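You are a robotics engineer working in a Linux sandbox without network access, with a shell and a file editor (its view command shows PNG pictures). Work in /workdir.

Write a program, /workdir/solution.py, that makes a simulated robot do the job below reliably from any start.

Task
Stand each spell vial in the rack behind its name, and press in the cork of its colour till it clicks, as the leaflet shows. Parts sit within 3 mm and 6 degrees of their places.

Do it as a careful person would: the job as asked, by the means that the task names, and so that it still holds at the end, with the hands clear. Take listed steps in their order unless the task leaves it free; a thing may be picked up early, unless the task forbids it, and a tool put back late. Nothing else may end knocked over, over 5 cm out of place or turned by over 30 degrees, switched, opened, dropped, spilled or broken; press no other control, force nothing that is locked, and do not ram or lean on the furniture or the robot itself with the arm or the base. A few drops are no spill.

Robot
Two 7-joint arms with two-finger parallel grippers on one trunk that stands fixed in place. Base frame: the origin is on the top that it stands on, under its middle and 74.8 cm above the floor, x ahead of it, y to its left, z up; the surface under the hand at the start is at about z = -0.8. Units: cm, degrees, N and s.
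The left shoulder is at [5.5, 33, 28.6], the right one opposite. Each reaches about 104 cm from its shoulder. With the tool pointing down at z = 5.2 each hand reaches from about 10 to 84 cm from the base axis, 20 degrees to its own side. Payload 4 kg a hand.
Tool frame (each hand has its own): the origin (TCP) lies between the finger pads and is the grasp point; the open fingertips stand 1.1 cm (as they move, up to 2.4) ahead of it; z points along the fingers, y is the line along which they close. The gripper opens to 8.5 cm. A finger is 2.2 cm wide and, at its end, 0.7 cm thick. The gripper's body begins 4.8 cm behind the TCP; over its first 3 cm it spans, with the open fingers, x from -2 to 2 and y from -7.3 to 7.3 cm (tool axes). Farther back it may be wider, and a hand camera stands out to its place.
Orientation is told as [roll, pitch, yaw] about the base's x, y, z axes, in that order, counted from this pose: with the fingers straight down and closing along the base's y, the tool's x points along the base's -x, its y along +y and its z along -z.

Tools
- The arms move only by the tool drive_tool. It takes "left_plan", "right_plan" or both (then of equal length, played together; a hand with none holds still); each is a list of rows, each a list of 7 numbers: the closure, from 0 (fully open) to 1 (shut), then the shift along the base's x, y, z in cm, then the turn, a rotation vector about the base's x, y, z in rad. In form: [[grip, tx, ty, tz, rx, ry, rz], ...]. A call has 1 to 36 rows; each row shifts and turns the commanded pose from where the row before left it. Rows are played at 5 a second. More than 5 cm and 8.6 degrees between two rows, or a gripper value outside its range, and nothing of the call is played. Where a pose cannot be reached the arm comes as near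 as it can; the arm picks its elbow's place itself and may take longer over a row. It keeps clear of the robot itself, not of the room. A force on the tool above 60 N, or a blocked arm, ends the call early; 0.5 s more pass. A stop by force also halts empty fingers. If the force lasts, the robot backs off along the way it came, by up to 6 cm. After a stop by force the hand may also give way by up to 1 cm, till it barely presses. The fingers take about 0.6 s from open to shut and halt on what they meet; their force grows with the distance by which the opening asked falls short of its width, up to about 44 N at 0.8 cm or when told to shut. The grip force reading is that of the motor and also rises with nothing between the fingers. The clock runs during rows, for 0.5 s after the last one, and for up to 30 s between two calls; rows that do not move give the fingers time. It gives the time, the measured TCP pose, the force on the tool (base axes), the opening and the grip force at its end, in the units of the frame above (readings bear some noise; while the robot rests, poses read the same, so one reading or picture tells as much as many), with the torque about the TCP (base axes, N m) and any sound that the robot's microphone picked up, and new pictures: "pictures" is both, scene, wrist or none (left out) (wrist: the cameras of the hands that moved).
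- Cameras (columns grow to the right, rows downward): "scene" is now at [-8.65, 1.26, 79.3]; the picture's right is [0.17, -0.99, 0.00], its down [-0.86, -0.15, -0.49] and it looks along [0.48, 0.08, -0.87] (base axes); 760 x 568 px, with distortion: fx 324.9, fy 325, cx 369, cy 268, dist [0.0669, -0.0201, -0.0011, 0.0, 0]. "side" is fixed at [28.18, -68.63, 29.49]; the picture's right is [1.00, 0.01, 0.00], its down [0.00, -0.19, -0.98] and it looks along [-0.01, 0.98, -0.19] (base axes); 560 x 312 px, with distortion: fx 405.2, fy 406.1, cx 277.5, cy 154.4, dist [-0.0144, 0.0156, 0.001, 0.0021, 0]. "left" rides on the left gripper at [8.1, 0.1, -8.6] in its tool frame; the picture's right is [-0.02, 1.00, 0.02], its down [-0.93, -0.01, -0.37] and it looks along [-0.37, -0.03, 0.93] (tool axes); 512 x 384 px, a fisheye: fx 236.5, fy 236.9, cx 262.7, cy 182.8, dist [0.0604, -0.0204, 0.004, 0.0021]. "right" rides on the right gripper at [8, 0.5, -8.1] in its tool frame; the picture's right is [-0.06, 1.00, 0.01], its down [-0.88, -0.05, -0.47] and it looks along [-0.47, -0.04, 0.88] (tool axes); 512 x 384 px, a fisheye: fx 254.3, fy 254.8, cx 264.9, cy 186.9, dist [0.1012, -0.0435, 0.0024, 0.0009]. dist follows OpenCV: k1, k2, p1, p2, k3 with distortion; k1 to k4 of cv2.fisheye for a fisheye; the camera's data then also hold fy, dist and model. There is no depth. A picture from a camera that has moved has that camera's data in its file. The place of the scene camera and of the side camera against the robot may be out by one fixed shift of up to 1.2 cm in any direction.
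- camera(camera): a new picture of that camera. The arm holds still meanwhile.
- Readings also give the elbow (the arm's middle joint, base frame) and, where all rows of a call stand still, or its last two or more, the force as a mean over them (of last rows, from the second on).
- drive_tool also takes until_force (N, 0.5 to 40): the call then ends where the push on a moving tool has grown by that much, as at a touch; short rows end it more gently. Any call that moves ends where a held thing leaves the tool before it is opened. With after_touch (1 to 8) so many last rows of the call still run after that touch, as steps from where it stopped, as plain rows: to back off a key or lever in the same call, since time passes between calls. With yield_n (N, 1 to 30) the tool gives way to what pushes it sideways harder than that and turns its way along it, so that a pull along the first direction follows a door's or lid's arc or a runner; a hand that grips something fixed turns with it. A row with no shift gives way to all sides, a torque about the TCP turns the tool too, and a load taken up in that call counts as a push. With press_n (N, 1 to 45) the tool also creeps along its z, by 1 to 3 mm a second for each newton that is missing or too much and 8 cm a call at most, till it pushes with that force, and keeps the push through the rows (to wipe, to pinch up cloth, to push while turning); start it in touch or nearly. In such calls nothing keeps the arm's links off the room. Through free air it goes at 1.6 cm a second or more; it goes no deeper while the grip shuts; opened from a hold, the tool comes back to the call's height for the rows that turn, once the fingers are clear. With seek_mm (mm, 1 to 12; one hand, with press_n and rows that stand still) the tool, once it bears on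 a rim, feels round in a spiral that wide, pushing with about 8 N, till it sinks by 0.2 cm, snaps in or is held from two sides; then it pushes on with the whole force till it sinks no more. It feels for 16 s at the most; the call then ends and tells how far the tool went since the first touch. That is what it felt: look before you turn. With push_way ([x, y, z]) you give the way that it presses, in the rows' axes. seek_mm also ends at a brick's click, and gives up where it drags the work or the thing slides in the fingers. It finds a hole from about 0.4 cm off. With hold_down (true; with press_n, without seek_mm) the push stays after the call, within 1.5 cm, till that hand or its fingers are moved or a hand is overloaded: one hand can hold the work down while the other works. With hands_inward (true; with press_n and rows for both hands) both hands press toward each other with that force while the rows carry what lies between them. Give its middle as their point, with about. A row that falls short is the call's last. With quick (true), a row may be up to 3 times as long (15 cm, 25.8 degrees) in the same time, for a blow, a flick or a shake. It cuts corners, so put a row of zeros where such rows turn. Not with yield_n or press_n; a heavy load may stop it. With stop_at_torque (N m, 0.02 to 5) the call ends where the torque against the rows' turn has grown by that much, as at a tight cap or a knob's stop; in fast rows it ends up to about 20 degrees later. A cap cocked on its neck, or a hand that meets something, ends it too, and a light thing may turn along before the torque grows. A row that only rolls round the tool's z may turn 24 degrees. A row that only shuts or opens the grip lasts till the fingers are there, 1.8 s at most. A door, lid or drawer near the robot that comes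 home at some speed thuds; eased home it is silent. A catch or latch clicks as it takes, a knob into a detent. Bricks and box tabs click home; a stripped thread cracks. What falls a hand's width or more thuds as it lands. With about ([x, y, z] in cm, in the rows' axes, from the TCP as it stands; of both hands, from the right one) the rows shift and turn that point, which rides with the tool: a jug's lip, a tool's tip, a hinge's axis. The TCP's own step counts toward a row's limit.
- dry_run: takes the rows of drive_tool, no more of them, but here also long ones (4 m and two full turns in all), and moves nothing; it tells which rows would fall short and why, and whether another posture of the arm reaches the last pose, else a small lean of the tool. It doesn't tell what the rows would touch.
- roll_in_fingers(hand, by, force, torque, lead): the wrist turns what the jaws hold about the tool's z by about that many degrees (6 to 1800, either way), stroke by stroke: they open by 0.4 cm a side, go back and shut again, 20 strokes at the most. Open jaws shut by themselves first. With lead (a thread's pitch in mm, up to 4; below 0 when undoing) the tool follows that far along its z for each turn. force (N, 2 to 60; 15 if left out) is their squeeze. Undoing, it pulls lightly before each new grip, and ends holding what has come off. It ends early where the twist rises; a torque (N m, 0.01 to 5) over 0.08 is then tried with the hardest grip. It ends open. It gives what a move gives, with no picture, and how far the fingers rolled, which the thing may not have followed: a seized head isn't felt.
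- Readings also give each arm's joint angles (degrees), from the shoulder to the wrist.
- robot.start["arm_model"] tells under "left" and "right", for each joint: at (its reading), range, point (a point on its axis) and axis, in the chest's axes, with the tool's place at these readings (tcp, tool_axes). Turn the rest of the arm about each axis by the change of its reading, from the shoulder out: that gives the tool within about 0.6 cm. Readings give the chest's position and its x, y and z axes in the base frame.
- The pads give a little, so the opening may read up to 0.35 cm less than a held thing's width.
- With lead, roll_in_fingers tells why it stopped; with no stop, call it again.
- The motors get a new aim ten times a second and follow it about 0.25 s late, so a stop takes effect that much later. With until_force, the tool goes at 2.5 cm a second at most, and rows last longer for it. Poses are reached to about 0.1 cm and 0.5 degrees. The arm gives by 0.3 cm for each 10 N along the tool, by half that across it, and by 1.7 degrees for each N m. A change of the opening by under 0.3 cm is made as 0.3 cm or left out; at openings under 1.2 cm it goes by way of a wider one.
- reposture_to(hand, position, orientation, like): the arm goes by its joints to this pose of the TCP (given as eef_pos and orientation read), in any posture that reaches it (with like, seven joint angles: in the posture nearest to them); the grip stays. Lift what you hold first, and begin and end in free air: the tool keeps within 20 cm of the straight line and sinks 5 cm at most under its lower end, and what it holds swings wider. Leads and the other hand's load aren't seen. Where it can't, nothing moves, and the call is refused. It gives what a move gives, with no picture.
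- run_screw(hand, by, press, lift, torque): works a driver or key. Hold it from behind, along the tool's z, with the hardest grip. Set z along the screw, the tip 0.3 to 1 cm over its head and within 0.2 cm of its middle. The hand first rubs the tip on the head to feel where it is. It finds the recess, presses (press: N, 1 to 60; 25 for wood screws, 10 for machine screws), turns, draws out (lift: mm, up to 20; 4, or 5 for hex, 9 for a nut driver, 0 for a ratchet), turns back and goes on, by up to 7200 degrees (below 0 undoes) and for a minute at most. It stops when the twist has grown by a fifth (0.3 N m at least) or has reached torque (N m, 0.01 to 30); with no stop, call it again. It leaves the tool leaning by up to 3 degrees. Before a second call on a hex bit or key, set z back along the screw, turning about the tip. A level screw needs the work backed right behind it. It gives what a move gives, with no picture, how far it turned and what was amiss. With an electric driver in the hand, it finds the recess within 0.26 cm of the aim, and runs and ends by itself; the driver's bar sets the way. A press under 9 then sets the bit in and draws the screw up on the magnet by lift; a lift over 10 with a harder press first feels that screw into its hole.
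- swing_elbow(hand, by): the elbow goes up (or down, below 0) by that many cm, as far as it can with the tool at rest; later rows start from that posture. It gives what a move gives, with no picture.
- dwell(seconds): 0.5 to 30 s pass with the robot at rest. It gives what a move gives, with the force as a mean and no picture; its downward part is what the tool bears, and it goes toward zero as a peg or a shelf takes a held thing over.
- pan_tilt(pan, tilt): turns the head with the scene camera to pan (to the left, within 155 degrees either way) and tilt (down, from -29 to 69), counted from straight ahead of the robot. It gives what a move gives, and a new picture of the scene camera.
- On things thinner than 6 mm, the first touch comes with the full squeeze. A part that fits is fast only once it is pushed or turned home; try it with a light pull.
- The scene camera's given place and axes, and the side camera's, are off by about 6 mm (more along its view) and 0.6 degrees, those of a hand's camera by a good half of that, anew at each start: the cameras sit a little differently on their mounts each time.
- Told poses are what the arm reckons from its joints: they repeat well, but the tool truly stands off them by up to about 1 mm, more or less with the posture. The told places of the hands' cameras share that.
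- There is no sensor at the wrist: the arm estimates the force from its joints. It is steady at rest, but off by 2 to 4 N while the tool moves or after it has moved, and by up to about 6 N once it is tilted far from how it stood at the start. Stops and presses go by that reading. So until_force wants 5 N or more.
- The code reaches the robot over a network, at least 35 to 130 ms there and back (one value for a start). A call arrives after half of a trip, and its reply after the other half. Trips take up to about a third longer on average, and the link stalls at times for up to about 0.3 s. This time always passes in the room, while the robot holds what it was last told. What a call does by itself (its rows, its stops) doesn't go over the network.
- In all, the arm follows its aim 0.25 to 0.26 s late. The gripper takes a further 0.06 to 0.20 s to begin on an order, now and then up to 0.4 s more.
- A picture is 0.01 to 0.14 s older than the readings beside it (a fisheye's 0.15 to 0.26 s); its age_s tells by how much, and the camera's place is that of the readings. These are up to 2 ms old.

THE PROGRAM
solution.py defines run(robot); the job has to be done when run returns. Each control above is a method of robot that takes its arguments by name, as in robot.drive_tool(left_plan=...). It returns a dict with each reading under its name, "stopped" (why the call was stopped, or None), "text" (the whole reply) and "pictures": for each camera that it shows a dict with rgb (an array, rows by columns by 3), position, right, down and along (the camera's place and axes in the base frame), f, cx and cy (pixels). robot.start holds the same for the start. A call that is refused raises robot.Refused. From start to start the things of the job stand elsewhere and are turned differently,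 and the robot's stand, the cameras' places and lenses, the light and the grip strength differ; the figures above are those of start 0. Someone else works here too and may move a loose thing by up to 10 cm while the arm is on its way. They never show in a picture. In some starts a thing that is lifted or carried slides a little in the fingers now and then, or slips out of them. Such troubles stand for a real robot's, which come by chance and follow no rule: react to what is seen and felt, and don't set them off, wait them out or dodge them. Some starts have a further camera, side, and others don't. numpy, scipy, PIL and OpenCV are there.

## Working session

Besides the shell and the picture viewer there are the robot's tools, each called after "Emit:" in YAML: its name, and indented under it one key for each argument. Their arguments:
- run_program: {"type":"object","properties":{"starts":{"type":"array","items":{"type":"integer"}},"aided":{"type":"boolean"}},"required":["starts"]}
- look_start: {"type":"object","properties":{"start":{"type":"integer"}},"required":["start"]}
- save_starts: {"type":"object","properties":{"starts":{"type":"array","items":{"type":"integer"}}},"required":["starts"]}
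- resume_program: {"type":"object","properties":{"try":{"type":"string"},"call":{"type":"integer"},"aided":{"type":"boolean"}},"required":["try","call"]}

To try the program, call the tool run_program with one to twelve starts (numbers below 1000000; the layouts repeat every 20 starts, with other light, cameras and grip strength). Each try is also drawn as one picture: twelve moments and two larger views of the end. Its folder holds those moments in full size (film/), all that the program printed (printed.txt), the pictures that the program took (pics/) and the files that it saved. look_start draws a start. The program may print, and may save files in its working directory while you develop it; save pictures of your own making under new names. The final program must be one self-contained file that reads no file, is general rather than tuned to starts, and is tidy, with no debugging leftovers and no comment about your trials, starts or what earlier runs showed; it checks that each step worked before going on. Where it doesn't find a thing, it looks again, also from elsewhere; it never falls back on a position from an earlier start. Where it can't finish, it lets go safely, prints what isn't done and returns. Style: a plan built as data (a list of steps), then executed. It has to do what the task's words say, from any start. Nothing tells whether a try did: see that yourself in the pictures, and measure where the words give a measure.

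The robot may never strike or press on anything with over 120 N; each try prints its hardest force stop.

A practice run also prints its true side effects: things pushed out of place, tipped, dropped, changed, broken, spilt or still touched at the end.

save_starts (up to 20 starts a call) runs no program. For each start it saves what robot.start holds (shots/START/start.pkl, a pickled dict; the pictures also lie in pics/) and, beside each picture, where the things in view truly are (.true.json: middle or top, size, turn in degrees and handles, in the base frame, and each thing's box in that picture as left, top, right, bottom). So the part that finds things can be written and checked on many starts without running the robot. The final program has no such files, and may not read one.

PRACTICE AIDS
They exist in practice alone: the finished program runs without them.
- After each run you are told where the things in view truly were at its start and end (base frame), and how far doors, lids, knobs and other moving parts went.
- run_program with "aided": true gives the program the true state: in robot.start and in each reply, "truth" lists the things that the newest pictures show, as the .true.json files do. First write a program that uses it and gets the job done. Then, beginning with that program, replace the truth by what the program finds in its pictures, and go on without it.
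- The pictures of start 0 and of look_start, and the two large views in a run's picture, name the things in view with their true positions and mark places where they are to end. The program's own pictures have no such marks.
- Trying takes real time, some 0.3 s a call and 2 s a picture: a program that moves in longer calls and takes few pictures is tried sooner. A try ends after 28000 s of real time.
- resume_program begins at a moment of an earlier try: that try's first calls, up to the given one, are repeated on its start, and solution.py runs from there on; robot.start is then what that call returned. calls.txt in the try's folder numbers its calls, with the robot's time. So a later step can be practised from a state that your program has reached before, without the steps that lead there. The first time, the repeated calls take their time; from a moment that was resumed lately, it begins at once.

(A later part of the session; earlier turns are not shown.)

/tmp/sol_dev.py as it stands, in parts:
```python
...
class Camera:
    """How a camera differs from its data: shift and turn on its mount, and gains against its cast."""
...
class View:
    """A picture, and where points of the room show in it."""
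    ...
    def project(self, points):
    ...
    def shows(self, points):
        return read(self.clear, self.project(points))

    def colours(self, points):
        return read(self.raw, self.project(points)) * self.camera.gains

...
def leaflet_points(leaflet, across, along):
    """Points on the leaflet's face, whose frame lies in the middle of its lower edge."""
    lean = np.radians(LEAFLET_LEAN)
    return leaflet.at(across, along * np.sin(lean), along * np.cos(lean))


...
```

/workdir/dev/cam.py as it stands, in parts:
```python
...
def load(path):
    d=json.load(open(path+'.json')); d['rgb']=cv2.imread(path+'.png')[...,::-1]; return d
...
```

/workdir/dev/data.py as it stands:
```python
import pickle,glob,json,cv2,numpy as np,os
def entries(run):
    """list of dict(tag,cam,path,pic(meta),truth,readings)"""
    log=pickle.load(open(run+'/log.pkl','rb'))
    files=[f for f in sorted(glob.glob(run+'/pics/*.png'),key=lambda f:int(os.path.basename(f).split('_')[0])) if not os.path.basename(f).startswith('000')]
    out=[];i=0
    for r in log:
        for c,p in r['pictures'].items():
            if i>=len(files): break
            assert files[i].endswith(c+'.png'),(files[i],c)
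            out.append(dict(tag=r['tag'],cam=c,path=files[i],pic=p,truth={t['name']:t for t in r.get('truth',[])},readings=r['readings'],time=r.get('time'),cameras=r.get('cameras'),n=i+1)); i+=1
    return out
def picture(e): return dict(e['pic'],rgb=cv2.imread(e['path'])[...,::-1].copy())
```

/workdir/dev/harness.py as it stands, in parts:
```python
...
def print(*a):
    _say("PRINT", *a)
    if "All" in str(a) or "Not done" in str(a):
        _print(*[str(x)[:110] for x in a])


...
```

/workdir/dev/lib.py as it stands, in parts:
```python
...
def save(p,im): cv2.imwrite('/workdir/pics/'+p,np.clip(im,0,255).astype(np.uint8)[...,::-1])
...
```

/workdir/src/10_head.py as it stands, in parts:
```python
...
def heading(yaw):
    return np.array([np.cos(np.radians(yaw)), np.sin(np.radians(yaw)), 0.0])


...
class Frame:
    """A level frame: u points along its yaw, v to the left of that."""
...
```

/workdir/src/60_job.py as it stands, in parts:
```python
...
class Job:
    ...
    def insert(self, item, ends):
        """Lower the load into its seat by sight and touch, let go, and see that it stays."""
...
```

```bash
cd /workdir && cat > dev/check.py <<'E'
import numpy as np,sys
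for line in sys.stdin:
    n=[float(x) for x in line.split()]
    if not n: continue
    s,(x,y,z,yaw),v,(vz,cz)=int(n[0]),n[1:5],np.reshape(n[5:17],(6,2)),n[17:]
    a=np.radians(yaw); U=np.array([np.cos(a),np.sin(a)]); V=np.array([-U[1],U[0]])
    holes=np.array([x,y])+np.arange(-12.5,13,5)[:,None]*U+1.6*V
    print(s,'worst off hole %.1f mm'%(10*np.linalg.norm(v-holes,axis=1).max()),'vial over rack %.1f'%(vz-z),'cork over vial %.1f'%(cz-vz))
E
python3 dev/check.py <<'E'
200 36.7 9.5 0.8 -97 39.8 21.7 39.2 16.7 38.6 11.8 38.0 6.8 37.3 1.9 36.7 -3.1 3.8 7.7
201 35.2 7.4 1.0 -93 37.5 19.7 37.2 14.8 36.9 9.8 36.7 4.8 36.4 -0.2 36.1 -5.2 4.0 7.9
202 30.0 1.9 1.2 -92 32.1 14.4 31.8 9.4 31.7 4.3 31.5 -0.6 31.3 -5.6 31.1 -10.6 4.1 8.0
203 31.8 10.2 1.4 -76 30.2 22.8 31.4 17.9 32.7 13.1 33.9 8.3 35.3 3.4 36.5 -1.5 4.3 8.2
204 26.9 6.2 1.2 -92 29.0 18.7 28.8 13.7 28.6 8.7 28.3 3.7 28.2 -1.3 27.9 -6.3 4.1 8.0
205 26.8 -4.9 1.1 -136 37.0 2.7 33.3 -0.8 29.8 -4.3 26.1 -7.7 22.5 -11.2 18.9 -14.7 4.1 7.9
206 27.0 -5.0 0.8 -121 34.9 4.9 32.3 0.5 29.7 -3.7 27.1 -8.0 24.5 -12.3 21.9 -16.5 3.8 7.6
207 36.9 11.7 1.8 -91 38.8 24.2 38.7 19.1 38.5 14.2 38.4 9.1 38.3 4.1 38.2 -0.9 4.7 8.6
208 32.8 4.1 1.4 -86 33.6 16.8 33.9 11.8 34.3 6.8 34.6 1.8 35.0 -3.2 35.3 -8.2 4.3 8.2
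209 37.7 15.2 1.6 -85 38.2 27.8 38.7 22.8 39.1 17.8 39.6 12.9 40.0 7.8 40.5 2.9 4.5 8.4
E
python3 - <<'E'
import glob,cv2,numpy as np
ims=[]
for s in (200,203,205,207):
    f=sorted(p for p in glob.glob(f'/workdir/runs/020_start{s}/pics/*.png') if 'left' in p or 'right' in p)[-1]
    ims.append(cv2.resize(cv2.imread(f),None,fx=1.4,fy=1.4,interpolation=cv2.INTER_CUBIC))
cv2.imwrite('/workdir/pics/end020.png',np.vstack([np.hstack(ims[:2]),np.hstack(ims[2:])]))
E
```

```text
200 worst off hole 0.8 mm vial over rack 3.0 cork over vial 3.9
201 worst off hole 1.1 mm vial over rack 3.0 cork over vial 3.9
202 worst off hole 0.9 mm vial over rack 2.9 cork over vial 3.9
203 worst off hole 1.6 mm vial over rack 2.9 cork over vial 3.9
204 worst off hole 1.7 mm vial over rack 2.9 cork over vial 3.9
205 worst off hole 1.2 mm vial over rack 3.0 cork over vial 3.8
206 worst off hole 1.2 mm vial over rack 3.0 cork over vial 3.8
207 worst off hole 1.1 mm vial over rack 2.9 cork over vial 3.9
208 worst off hole 1.4 mm vial over rack 2.9 cork over vial 3.9
209 worst off hole 1.2 mm vial over rack 2.9 cork over vial 3.9
```

View /workdir/pics/end020.png

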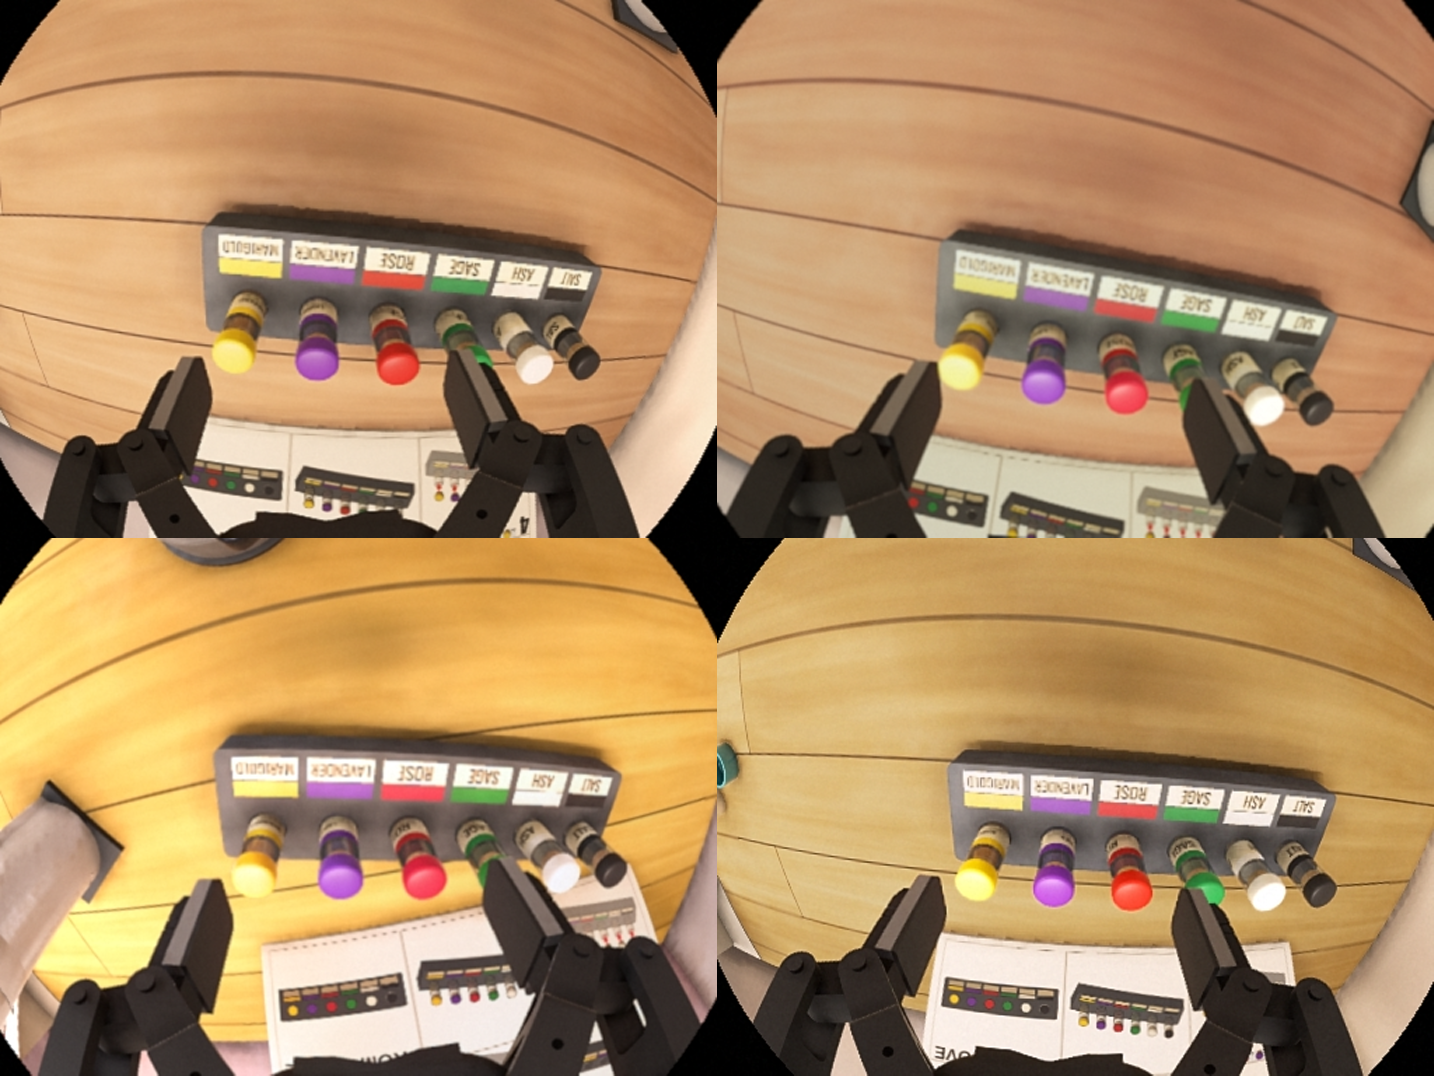

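View /workdir/runs/020_start206/film.png

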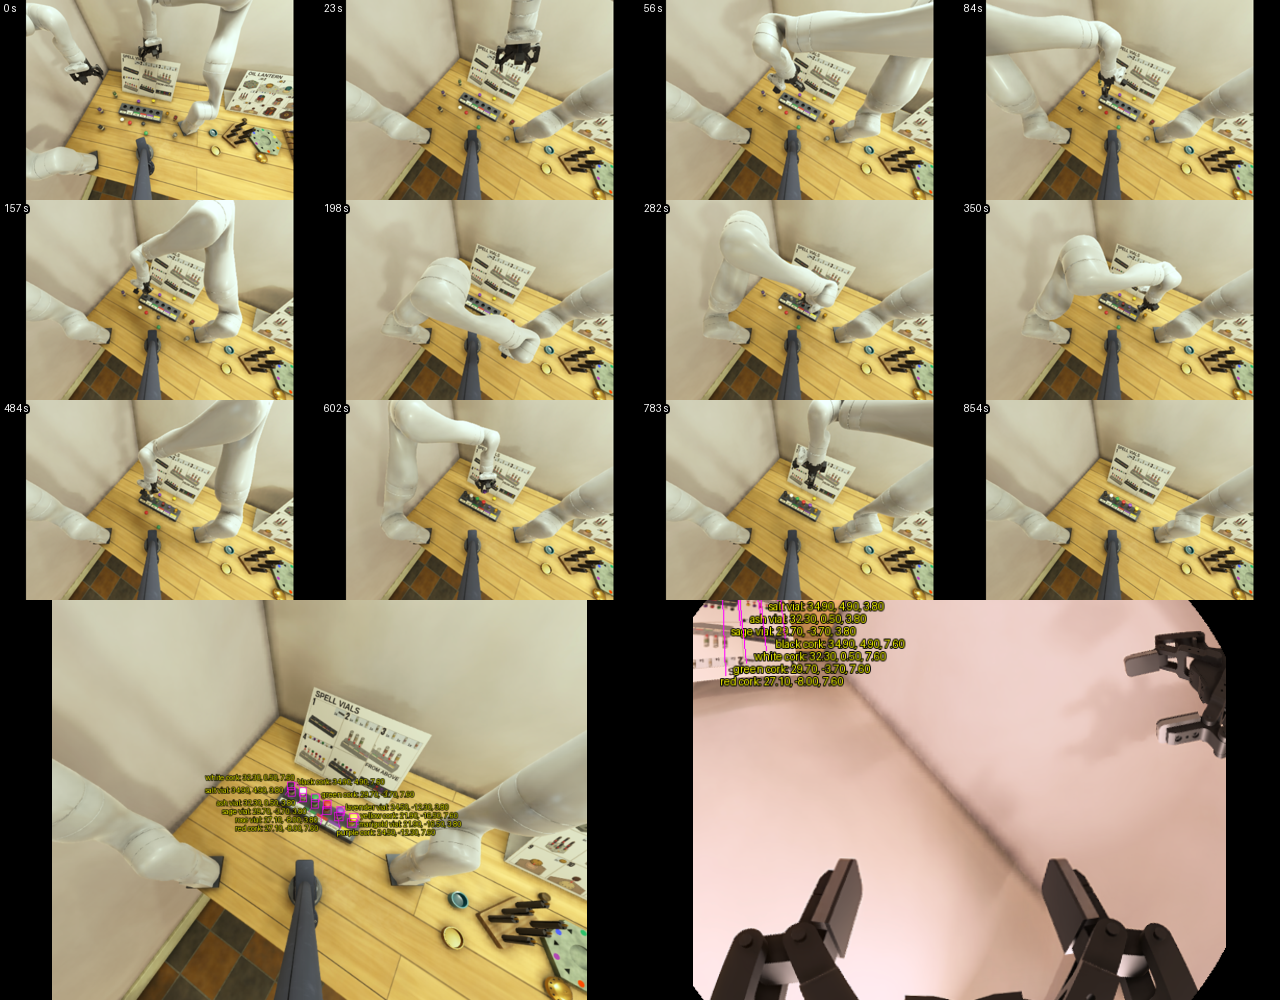

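Emit:
run_program:
  starts: [210,211,212,213,214,215,216,217,218,219]

```text
start 210: the program ran to its end; ended at 679 s after 378 calls; force stops 0; side effects: none; picture: runs/021_start210/film.png
truly, at the start (base frame, cm): salt vial middle [22.4, 33.9, 3.4], turned -174.0 degrees; ash vial middle [40.5, -9.2, 3.4], turned -102.0 degrees; sage vial middle [30.6, 33.9, 3.4], turned -86.0 degrees; rose vial middle [34.9, -14.3, 3.4], turned -94.0 degrees; lavender vial middle [40.0, 36.9, 3.4], turned -36.0 degrees; marigold vial middle [32.6, -8.9, 3.4], turned -5.0 degrees; black cork middle [26.0, 12.4, 0.9], turned -75.0 degrees; white cork middle [17.3, 17.5, 0.9], turned -92.0 degrees; green cork middle [29.9, -0.8, 0.9], turned -98.0 degrees; red cork middle [27.3, 27.7, 0.9], turned -53.0 degrees; purple cork middle [44.7, 18.9, 0.9], turned -94.0 degrees; yellow cork middle [44.5, 13.6, 0.9], turned -91.0 degrees; vial rack middle [36.0, 15.4, 1.5], turned -84.0 degrees; leaflet middle [62.5, 8.0, 12.9], turned -81.0 degrees
truly, at the end (base frame, cm): salt vial middle [36.4, 28.0, 4.4], turned 62.0 degrees; ash vial middle [36.9, 23.0, 4.4], turned -162.0 degrees; sage vial middle [37.4, 18.1, 4.4], turned -70.0 degrees; rose vial middle [37.8, 13.1, 4.4], turned -129.0 degrees; lavender vial middle [38.3, 8.1, 4.4], turned -55.0 degrees; marigold vial middle [38.9, 3.2, 4.4], turned 46.0 degrees; black cork middle [36.4, 28.0, 8.3], turned -143.0 degrees; white cork middle [36.9, 23.0, 8.3], turned -149.0 degrees; green cork middle [37.4, 18.1, 8.3], turned -148.0 degrees; red cork middle [37.8, 13.1, 8.3], turned -113.0 degrees; purple cork middle [38.3, 8.1, 8.3], turned -83.0 degrees; yellow cork middle [38.9, 3.2,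 8.3], turned -46.0 degrees
All vials stand corked in the rack.

start 211: the program ran to its end; ended at 794 s after 473 calls; force stops 0; side effects: none; picture: runs/021_start211/film.png
truly, at the start (base frame, cm): salt vial middle [26.1, 41.9, 3.0], turned 177.0 degrees; ash vial middle [40.7, -1.4, 3.0], turned -83.0 degrees; sage vial middle [32.0, 41.3, 3.0], turned 144.0 degrees; rose vial middle [14.7, 0.5, 3.0], turned -118.0 degrees; lavender vial middle [44.3, 41.7, 3.0], turned 117.0 degrees; marigold vial middle [47.6, -3.4, 3.0], turned -102.0 degrees; black cork middle [17.1, 18.6, 0.5], turned -55.0 degrees; white cork middle [21.9, 20.1, 0.5], turned -113.0 degrees; green cork middle [19.8, 11.5, 0.5], turned -130.0 degrees; red cork middle [25.6, 26.2, 0.5], turned -128.0 degrees; purple cork middle [41.1, 35.8, 0.5], turned 1.0 degrees; yellow cork middle [43.3, 4.4, 0.5], turned -101.0 degrees; vial rack middle [33.9, 16.6, 1.1], turned -95.0 degrees; leaflet middle [61.6, 23.5, 12.5], turned -92.0 degrees
truly, at the end (base frame, cm): salt vial middle [36.7, 28.9, 4.0], turned -123.0 degrees; ash vial middle [36.2, 24.0, 4.0], turned -15.0 degrees; sage vial middle [35.8, 19.0, 4.0], turned 104.0 degrees; rose vial middle [35.3, 14.0, 4.0], turned -49.0 degrees; lavender vial middle [34.8, 9.0, 4.0], turned -160.0 degrees; marigold vial middle [34.4, 4.0, 4.0], turned -41.0 degrees; black cork middle [36.7, 28.9, 7.9], turned -96.0 degrees; white cork middle [36.2, 24.0, 7.9], turned -167.0 degrees; green cork middle [35.8, 19.0, 7.9], turned 177.0 degrees; red cork middle [35.3, 14.0, 7.9], turned 179.0 degrees; purple cork middle [34.8, 9.0, 7.9], turned 127.0 degrees; yellow cork middle [34.4, 4.0, 7.9], turned -53.0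 degrees
All vials stand corked in the rack.

start 212: the program ran to its end; ended at 692 s after 353 calls; force stops 0; side effects: none; picture: runs/021_start212/film.png
truly, at the start (base frame, cm): salt vial middle [9.3, 13.9, 3.7], turned 155.0 degrees; ash vial middle [28.3, -16.0, 3.7], turned -91.0 degrees; sage vial middle [24.5, 41.0, 3.7], turned 166.0 degrees; rose vial middle [34.9, -11.6, 3.7], turned -80.0 degrees; lavender vial middle [16.2, 31.9, 3.7], turned -88.0 degrees; marigold vial middle [44.0, -15.4, 3.7], turned -108.0 degrees; black cork middle [16.5, 7.6, 1.2], turned -59.0 degrees; white cork middle [11.7, 25.3, 1.2], turned -87.0 degrees; green cork middle [9.7, 2.4, 1.2], turned -51.0 degrees; red cork middle [10.9, 8.5, 1.2], turned -68.0 degrees; purple cork middle [36.2, 10.4, 1.2], turned -113.0 degrees; yellow cork middle [42.6, 2.5, 1.2], turned -81.0 degrees; leaflet middle [54.2, 10.2, 13.2], turned -76.0 degrees; vial rack middle [28.3, 8.8, 1.8], turned -77.0 degrees; votive candle middle [49.4, -38.8, 1.7], turned -25.0 degrees; candle cup middle [37.9, -39.9, 1.2], turned -88.0 degrees
truly, at the end (base frame, cm): salt vial middle [27.0, 21.4, 4.7], turned 152.0 degrees; ash vial middle [28.1, 16.6, 4.7], turned -139.0 degrees; sage vial middle [29.3, 11.7, 4.7], turned -167.0 degrees; rose vial middle [30.4, 6.8, 4.7], turned -129.0 degrees; lavender vial middle [31.6, 1.9, 4.7], turned -160.0 degrees; marigold vial middle [32.7, -2.9, 4.7], turned -139.0 degrees; black cork middle [27.0, 21.4, 8.6], turned -94.0 degrees; white cork middle [28.1, 16.6, 8.6], turned 23.0 degrees; green cork middle [29.3, 11.7, 8.6], turned -117.0 degrees; red cork middle [30.4, 6.8, 8.6], turned -111.0 degrees; purple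 cork middle [31.6, 1.9, 8.6], turned -157.0 degrees; yellow cork middle [32.7, -2.9, 8.6], turned -45.0 degrees
fit: no arm has a clear way there
All vials stand corked in the rack.

start 213: the program ran to its end; ended at 618 s after 345 calls; force stops 0; side effects: none; picture: runs/021_start213/film.png
truly, at the start (base frame, cm): salt vial middle [23.4, 20.4, 3.5], turned -68.0 degrees; ash vial middle [36.9, -34.4, 3.5], turned -130.0 degrees; sage vial middle [22.4, 31.6, 3.5], turned -155.0 degrees; rose vial middle [28.8, -30.1, 3.5], turned -75.0 degrees; lavender vial middle [34.8, 19.9, 3.5], turned -98.0 degrees; marigold vial middle [22.2, -26.2, 3.5], turned 83.0 degrees; black cork middle [21.0, -6.1, 0.9], turned -94.0 degrees; white cork middle [25.0, 1.4, 0.9], turned -1.0 degrees; green cork middle [21.6, -15.4, 0.9], turned -92.0 degrees; red cork middle [23.3, 9.6, 0.9], turned -130.0 degrees; purple cork middle [42.2, 0.0, 0.9], turned -112.0 degrees; yellow cork middle [40.3, -18.3, 0.9], turned 84.0 degrees; leaflet middle [57.1, -6.9, 13.0], turned -100.0 degrees; vial rack middle [32.2, -3.3, 1.5], turned -102.0 degrees
truly, at the end (base frame, cm): salt vial middle [36.3, 8.6, 4.5], turned -73.0 degrees; ash vial middle [35.3, 3.6, 4.5], turned 122.0 degrees; sage vial middle [34.3, -1.2, 4.5], turned -174.0 degrees; rose vial middle [33.2, -6.1, 4.5], turned -18.0 degrees; lavender vial middle [32.2, -11.0, 4.5], turned -67.0 degrees; marigold vial middle [31.1, -15.9, 4.5], turned 155.0 degrees; black cork middle [36.3, 8.6, 8.3], turned -51.0 degrees; white cork middle [35.3, 3.6, 8.3], turned 43.0 degrees; green cork middle [34.3, -1.2, 8.3], turned -49.0 degrees; red cork middle [33.2, -6.1, 8.3], turned 178.0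 degrees; purple cork middle [32.2, -11.0, 8.3], turned -164.0 degrees; yellow cork middle [31.1, -15.9, 8.3], turned 41.0 degrees
All vials stand corked in the rack.

start 214: the program ran to its end; ended at 730 s after 369 calls; force stops 0; side effects: none; picture: runs/021_start214/film.png
truly, at the start (base frame, cm): salt vial middle [18.9, 32.6, 2.8], turned -118.0 degrees; ash vial middle [31.6, -14.2, 2.8], turned -18.0 degrees; sage vial middle [30.7, 33.8, 2.8], turned -81.0 degrees; rose vial middle [17.8, -13.9, 2.8], turned -132.0 degrees; lavender vial middle [42.5, 32.8, 2.8], turned -90.0 degrees; marigold vial middle [43.9, -14.7, 2.8], turned -117.0 degrees; black cork middle [20.9, 13.6, 0.3], turned -102.0 degrees; white cork middle [27.2, 26.1, 0.3], turned 114.0 degrees; green cork middle [20.4, -3.4, 0.3], turned 65.0 degrees; red cork middle [27.8, 7.3, 0.3], turned 4.0 degrees; purple cork middle [48.2, 20.1, 0.3], turned -130.0 degrees; yellow cork middle [46.8, 3.7, 0.3], turned -67.0 degrees; vial rack middle [35.0, 9.5, 0.9], turned -92.0 degrees; leaflet middle [61.6, 13.6, 12.4], turned -91.0 degrees
truly, at the end (base frame, cm): salt vial middle [37.0, 22.0, 3.8], turned 116.0 degrees; ash vial middle [36.9, 17.0, 3.8], turned -77.0 degrees; sage vial middle [36.6, 12.0, 3.8], turned -74.0 degrees; rose vial middle [36.5, 7.0, 3.8], turned -71.0 degrees; lavender vial middle [36.3, 2.0, 3.8], turned 10.0 degrees; marigold vial middle [36.1, -3.0, 3.8], turned -57.0 degrees; black cork middle [37.0, 22.0, 7.7], turned -148.0 degrees; white cork middle [36.9, 17.0, 7.7], turned 77.0 degrees; green cork middle [36.6, 12.0, 7.7], turned 2.0 degrees; red cork middle [36.5, 7.0, 7.7], turned -44.0 degrees; purple cork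 middle [36.3, 2.0, 7.7], turned 165.0 degrees; yellow cork middle [36.1, -3.0, 7.7], turned -87.0 degrees
fit: the white cork is not where it was
All vials stand corked in the rack.

start 215: the program ran to its end; ended at 679 s after 348 calls; force stops 0; side effects: none; picture: runs/021_start215/film.png
truly, at the start (base frame, cm): salt vial middle [31.3, 19.1, 3.3], turned 33.0 degrees; ash vial middle [22.0, -36.0, 3.3], turned -71.0 degrees; sage vial middle [28.5, 12.6, 3.3], turned -140.0 degrees; rose vial middle [16.5, -17.6, 3.3], turned -133.0 degrees; lavender vial middle [45.9, 4.9, 3.3], turned -109.0 degrees; marigold vial middle [35.0, -31.8, 3.3], turned -131.0 degrees; black cork middle [17.3, -13.1, 0.8], turned -22.0 degrees; white cork middle [17.7, 4.2, 0.8], turned -114.0 degrees; green cork middle [25.7, -27.0, 0.8], turned -100.0 degrees; red cork middle [23.1, -2.4, 0.8], turned -32.0 degrees; purple cork middle [43.3, -12.9, 0.8], turned -82.0 degrees; yellow cork middle [43.5, -17.7, 0.8], turned -135.0 degrees; leaflet middle [59.7, -12.3, 12.8], turned -103.0 degrees; vial rack middle [34.9, -7.6, 1.4], turned -98.0 degrees
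truly, at the end (base frame, cm): salt vial middle [38.3, 4.5, 4.3], turned 6.0 degrees; ash vial middle [37.6, -0.4, 4.3], turned 78.0 degrees; sage vial middle [36.9, -5.4, 4.3], turned -72.0 degrees; rose vial middle [36.1, -10.3, 4.3], turned -77.0 degrees; lavender vial middle [35.4, -15.2, 4.3], turned -61.0 degrees; marigold vial middle [34.6, -20.2, 4.3], turned -79.0 degrees; black cork middle [38.3, 4.5, 8.2], turned 20.0 degrees; white cork middle [37.6, -0.4, 8.2], turned -158.0 degrees; green cork middle [36.9, -5.4, 8.2], turned -52.0 degrees; red cork middle [36.1, -10.3, 8.2], turned 23.0 degrees; purple cork middle [35.4, -15.2, 8.2], turned -94.0 degrees; yellow cork middle [34.6, -20.2, 8.2], turned -103.0 degrees
All vials stand corked in the rack.

start 216: the program ran to its end; ended at 615 s after 312 calls; force stops 0; side effects: none; picture: runs/021_start216/film.png
truly, at the start (base frame, cm): salt vial middle [31.8, 27.7, 2.9], turned -87.0 degrees; ash vial middle [40.8, -27.5, 2.9], turned 161.0 degrees; sage vial middle [28.1, 23.8, 2.9], turned -76.0 degrees; rose vial middle [28.1, -18.3, 2.9], turned -124.0 degrees; lavender vial middle [44.1, 18.6, 2.9], turned -49.0 degrees; marigold vial middle [39.7, -15.9, 2.9], turned -86.0 degrees; black cork middle [18.0, -3.2, 0.4], turned -51.0 degrees; white cork middle [19.1, 20.5, 0.4], turned -79.0 degrees; green cork middle [21.4, 2.7, 0.4], turned -93.0 degrees; red cork middle [24.5, 8.9, 0.4], turned -101.0 degrees; purple cork middle [44.2, -3.7, 0.4], turned 173.0 degrees; yellow cork middle [43.5, -10.0, 0.4], turned -13.0 degrees; leaflet middle [58.3, 0.7, 12.4], turned -97.0 degrees; vial rack middle [32.4, 2.3, 1.0], turned -96.0 degrees
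truly, at the end (base frame, cm): salt vial middle [35.3, 14.5, 3.9], turned -95.0 degrees; ash vial middle [34.8, 9.6, 3.9], turned 133.0 degrees; sage vial middle [34.3, 4.6, 3.9], turned -127.0 degrees; rose vial middle [33.8, -0.4, 3.9], turned -56.0 degrees; lavender vial middle [33.3, -5.4, 3.9], turned -4.0 degrees; marigold vial middle [32.7, -10.3, 3.9], turned -18.0 degrees; black cork middle [35.3, 14.5, 7.8], turned -26.0 degrees; white cork middle [34.8, 9.6, 7.8], turned -134.0 degrees; green cork middle [34.3, 4.6, 7.8], turned -145.0 degrees; red cork middle [33.8, -0.4, 7.8], turned -157.0 degrees; purple cork middle [33.3, -5.4, 7.8], turned 105.0 degrees; yellow cork middle [32.7, -10.3, 7.8], turned -73.0 degrees
All vials stand corked in the rack.

start 217: the program ran to its end; ended at 645 s after 332 calls; force stops 0; side effects: none; picture: runs/021_start217/film.png
truly, at the start (base frame, cm): salt vial middle [19.2, 27.4, 3.5], turned -97.0 degrees; ash vial middle [38.8, -26.2, 3.5], turned -110.0 degrees; sage vial middle [28.7, 24.9, 3.5], turned 128.0 degrees; rose vial middle [25.6, -23.7, 3.5], turned -52.0 degrees; lavender vial middle [48.6, 25.5, 3.5], turned -88.0 degrees; marigold vial middle [34.5, -16.7, 3.5], turned -150.0 degrees; black cork middle [20.6, -1.7, 1.0], turned -111.0 degrees; white cork middle [19.3, 8.7, 1.0], turned -106.0 degrees; green cork middle [24.9, -4.3, 1.0], turned -43.0 degrees; red cork middle [28.0, 16.5, 1.0], turned 125.0 degrees; purple cork middle [45.8, 15.2, 1.0], turned -102.0 degrees; yellow cork middle [46.2, 3.0, 1.0], turned -114.0 degrees; leaflet middle [60.0, -2.1, 13.1], turned -99.0 degrees; vial rack middle [36.2, 4.1, 1.6], turned -94.0 degrees
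truly, at the end (base frame, cm): salt vial middle [38.7, 16.5, 4.5], turned 152.0 degrees; ash vial middle [38.3, 11.5, 4.5], turned -157.0 degrees; sage vial middle [38.0, 6.5, 4.5], turned 76.0 degrees; rose vial middle [37.6, 1.5, 4.5], turned 16.0 degrees; lavender vial middle [37.3, -3.5, 4.5], turned -95.0 degrees; marigold vial middle [36.9, -8.4, 4.5], turned -82.0 degrees; black cork middle [38.7, 16.5, 8.4], turned -66.0 degrees; white cork middle [38.3, 11.5, 8.4], turned -161.0 degrees; green cork middle [38.0, 6.5, 8.4], turned -94.0 degrees; red cork middle [37.6, 1.5, 8.4], turned 71.0 degrees; purple cork middle [37.3, -3.5, 8.4], turned -147.0 degrees; yellow cork middle [36.9, -8.4, 8.4], turned -165.0 degrees
All vials stand corked in the rack.

start 218: the program ran to its end; ended at 656 s after 345 calls; force stops 0; side effects: none; picture: runs/021_start218/film.png
truly, at the start (base frame, cm): salt vial middle [21.2, 20.0, 3.4], turned -123.0 degrees; ash vial middle [42.2, -31.1, 3.4], turned -132.0 degrees; sage vial middle [31.8, 34.4, 3.4], turned -86.0 degrees; rose vial middle [11.9, -10.8, 3.4], turned -107.0 degrees; lavender vial middle [47.9, 16.9, 3.4], turned -128.0 degrees; marigold vial middle [45.6, -23.4, 3.4], turned -61.0 degrees; black cork middle [26.7, 4.4, 0.9], turned -101.0 degrees; white cork middle [15.6, 9.0, 0.9], turned -123.0 degrees; green cork middle [22.2, -10.4, 0.9], turned -95.0 degrees; red cork middle [21.7, 6.4, 0.9], turned 132.0 degrees; purple cork middle [48.4, 10.6, 0.9], turned -103.0 degrees; yellow cork middle [40.8, -13.2, 0.9], turned 143.0 degrees; leaflet middle [62.0, 2.5, 12.9], turned -100.0 degrees; vial rack middle [36.1, 1.7, 1.5], turned -104.0 degrees
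truly, at the end (base frame, cm): salt vial middle [40.8, 13.5, 4.4], turned -119.0 degrees; ash vial middle [39.5, 8.6, 4.4], turned 121.0 degrees; sage vial middle [38.3, 3.7, 4.4], turned -83.0 degrees; rose vial middle [37.1, -1.1, 4.4], turned -42.0 degrees; lavender vial middle [35.8, -5.9, 4.4], turned -96.0 degrees; marigold vial middle [34.6, -10.8, 4.4], turned 3.0 degrees; black cork middle [40.8, 13.5, 8.3], turned -48.0 degrees; white cork middle [39.5, 8.6, 8.3], turned -178.0 degrees; green cork middle [38.3, 3.7, 8.3], turned -43.0 degrees; red cork middle [37.1, -1.1, 8.3], turned 87.0 degrees; purple cork middle [35.8, -5.9, 8.3], turned -107.0 degrees; yellow cork middle [34.6, -10.8, 8.3], turned 90.0 degrees
All vials stand corked in the rack.

start 219: the program ran to its end; ended at 641 s after 350 calls; force stops 0; side effects: none; picture: runs/021_start219/film.png
truly, at the start (base frame, cm): salt vial middle [9.7, 19.2, 3.6], turned -128.0 degrees; ash vial middle [38.0, -20.6, 3.6], turned -77.0 degrees; sage vial middle [23.1, 28.4, 3.6], turned -135.0 degrees; rose vial middle [21.7, -14.2, 3.6], turned -32.0 degrees; lavender vial middle [32.5, 35.5, 3.6], turned -88.0 degrees; marigold vial middle [46.7, -9.4, 3.6], turned 142.0 degrees; black cork middle [28.7, -3.3, 1.1], turned -47.0 degrees; white cork middle [18.9, 19.5, 1.1], turned -79.0 degrees; green cork middle [15.4, 0.0, 1.1], turned -99.0 degrees; red cork middle [24.6, 9.6, 1.1], turned -95.0 degrees; purple cork middle [47.3, 17.1, 1.1], turned 123.0 degrees; yellow cork middle [49.1, 6.8, 1.1], turned 64.0 degrees; leaflet middle [62.7, 2.0, 13.1], turned -83.0 degrees; vial rack middle [36.8, 6.9, 1.7], turned -81.0 degrees; votive candle middle [55.7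, -39.7, 1.6], turned -40.0 degrees; candle cup middle [44.7, -41.3, 1.1], turned -83.0 degrees
truly, at the end (base frame, cm): salt vial middle [36.5, 19.5, 4.6], turned 179.0 degrees; ash vial middle [37.3, 14.5, 4.6], turned -109.0 degrees; sage vial middle [38.0, 9.6, 4.6], turned 146.0 degrees; rose vial middle [38.8, 4.7, 4.6], turned 32.0 degrees; lavender vial middle [39.6, -0.3, 4.6], turned 45.0 degrees; marigold vial middle [40.4, -5.3, 4.6], turned -153.0 degrees; black cork middle [36.5, 19.5, 8.5], turned 8.0 degrees; white cork middle [37.3, 14.5, 8.5], turned -135.0 degrees; green cork middle [38.0, 9.6, 8.5], turned 170.0 degrees; red cork middle [38.8, 4.7, 8.5], turned -138.0 degrees; purple cork middle [39.6, -0.3, 8.5], turned 67.0 degrees; yellow cork middle [40.4, -5.3, 8.5], turned 8.0 degrees
All vials stand corked in the rack.
```

```bash
cd /workdir && ls pics | grep -i leaf; cd dev && cat > /tmp/lf.py <<'E'
import sys; sys.path.insert(0,'/workdir/dev')
from lib import *
import json
lf=Frame(np.r_[np.array([47.5,-15.1])-9.5*heading(-122+90)[:2],-0.68],-122.)
P=leaflet_points(lf,*np.meshgrid(np.arange(-21,21,.035),np.arange(29.7,0,-.035)))
best=None
for f in sorted(glob.glob('/workdir/runs/020_start205/pics/*.json')):
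    d=json.load(open(f))
    if 'scene' in f or 'side' in f: continue
    d['rgb']=cv2.imread(f[:-4]+'png')[...,::-1]
    try: v=View(d,Camera())
    except Exception as e: print(e,d.keys()); break
    Q=P[::20,::20]; px=v.project(Q); a=px[1:,1:]-px[:-1,1:]; b=px[1:,1:]-px[1:,:-1]
    s=(np.sqrt(np.abs(a[...,0]*b[...,1]-a[...,1]*b[...,0]))*v.shows(Q)[1:,1:]*(v.colours(Q).mean(-1)[1:,1:]>80)).sum()
    if best is None or s>best[0]: best=s,f,v
print(best[:2]); save('leaf_final.png',best[2].colours(P))
E
python3 /tmp/lf.py
```

```text
(np.float64(9940.037908190534), '/workdir/runs/020_start205/pics/000_right.json')
```

View /workdir/pics/leaf_final.png

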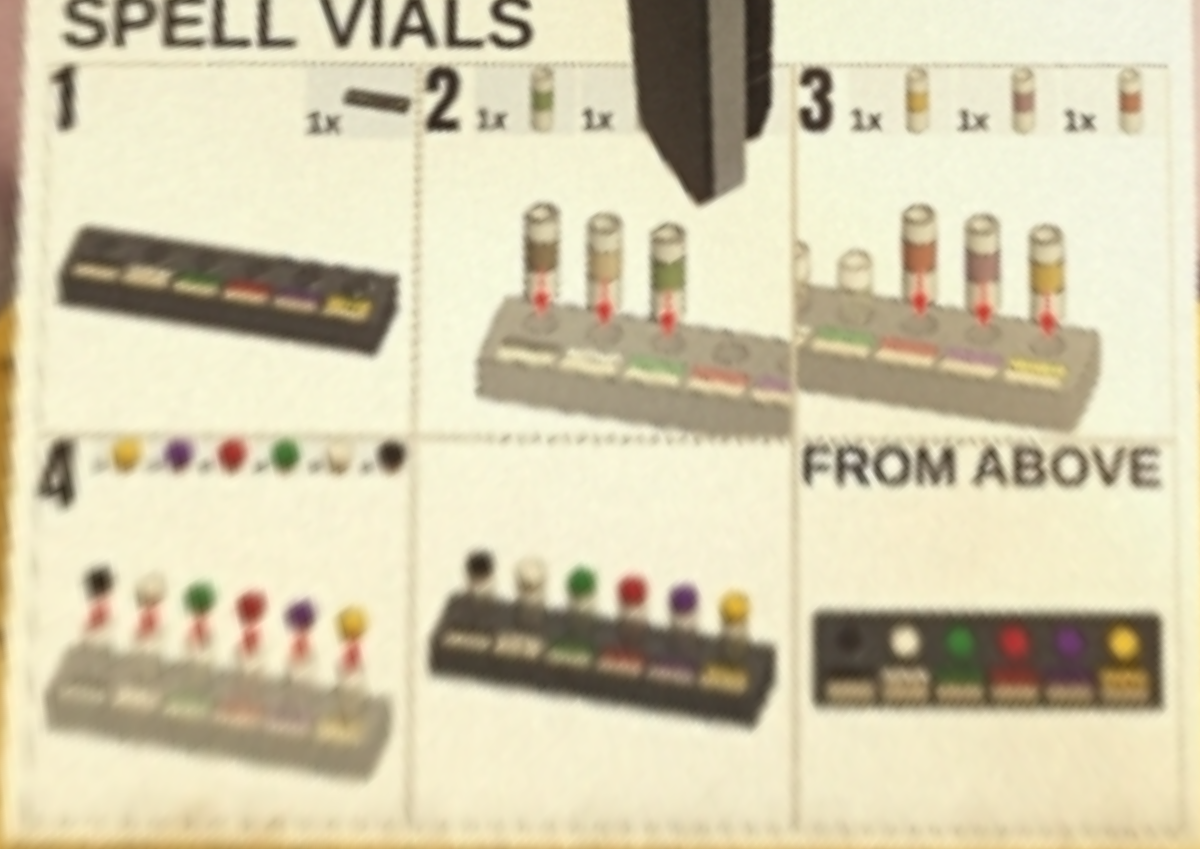

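```bash
cd /workdir && python3 dev/check.py <<'E'
210 36.0 15.4 1.5 -84 36.4 28.0 36.9 23.0 37.4 18.1 37.8 13.1 38.3 8.1 38.9 3.2 4.4 8.3
211 33.9 16.6 1.1 -95 36.7 28.9 36.2 24.0 35.8 19.0 35.3 14.0 34.8 9.0 34.4 4.0 4.0 7.9
212 28.3 8.8 1.8 -77 27.0 21.4 28.1 16.6 29.3 11.7 30.4 6.8 31.6 1.9 32.7 -2.9 4.7 8.6
213 32.2 -3.3 1.5 -102 36.3 8.6 35.3 3.6 34.3 -1.2 33.2 -6.1 32.2 -11.0 31.1 -15.9 4.5 8.3
214 35.0 9.5 0.9 -92 37.0 22.0 36.9 17.0 36.6 12.0 36.5 7.0 36.3 2.0 36.1 -3.0 3.8 7.7
215 34.9 -7.6 1.4 -98 38.3 4.5 37.6 -0.4 36.9 -5.4 36.1 -10.3 35.4 -15.2 34.6 -20.2 4.3 8.2
216 32.4 2.3 1.0 -96 35.3 14.5 34.8 9.6 34.3 4.6 33.8 -0.4 33.3 -5.4 32.7 -10.3 3.9 7.8
217 36.2 4.1 1.6 -94 38.7 16.5 38.3 11.5 38.0 6.5 37.6 1.5 37.3 -3.5 36.9 -8.4 4.5 8.4
218 36.1 1.7 1.5 -104 40.8 13.5 39.5 8.6 38.3 3.7 37.1 -1.1 35.8 -5.9 34.6 -10.8 4.4 8.3
219 36.8 6.9 1.7 -81 36.5 19.5 37.3 14.5 38.0 9.6 38.8 4.7 39.6 -0.3 40.4 -5.3 4.6 8.5
E
cat runs/021_start212/printed.txt; grep -v "drive_tool$\|dry_run$\|swing_elbow$" runs/021_start212/calls.txt | awk '{printf "%s:%s:%s ", $1,$2,$4}'; echo; cmp solution.py runs/021_start212/solution.py && echo same
```

```text
210 worst off hole 1.2 mm vial over rack 2.9 cork over vial 3.9
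211 worst off hole 1.2 mm vial over rack 2.9 cork over vial 3.9
212 worst off hole 1.5 mm vial over rack 2.9 cork over vial 3.9
213 worst off hole 1.1 mm vial over rack 3.0 cork over vial 3.8
214 worst off hole 1.0 mm vial over rack 2.9 cork over vial 3.9
215 worst off hole 1.4 mm vial over rack 2.9 cork over vial 3.9
216 worst off hole 1.2 mm vial over rack 2.9 cork over vial 3.9
217 worst off hole 0.8 mm vial over rack 2.9 cork over vial 3.9
218 worst off hole 1.4 mm vial over rack 2.9 cork over vial 3.9
219 worst off hole 1.2 mm vial over rack 2.9 cork over vial 3.9
fit: no arm has a clear way there
All vials stand corked in the rack.
1:2.4:reposture_to 2:6.4:reposture_to 4:22.2:reposture_to 5:26.2:reposture_to 6:27.5:pan_tilt 7:33.9:reposture_to 8:36.1:reposture_to 26:62.5:reposture_to 27:66.5:reposture_to 28:70.5:reposture_to 29:72.7:reposture_to 63:136.3:reposture_to 64:140.3:reposture_to 65:144.3:reposture_to 66:146.5:reposture_to 198:412.7:dwell 317:629.0:reposture_to 318:633.0:reposture_to 319:637.0:reposture_to 320:639.2:reposture_to 352:688.2:reposture_to 353:692.2:reposture_to 
same
```

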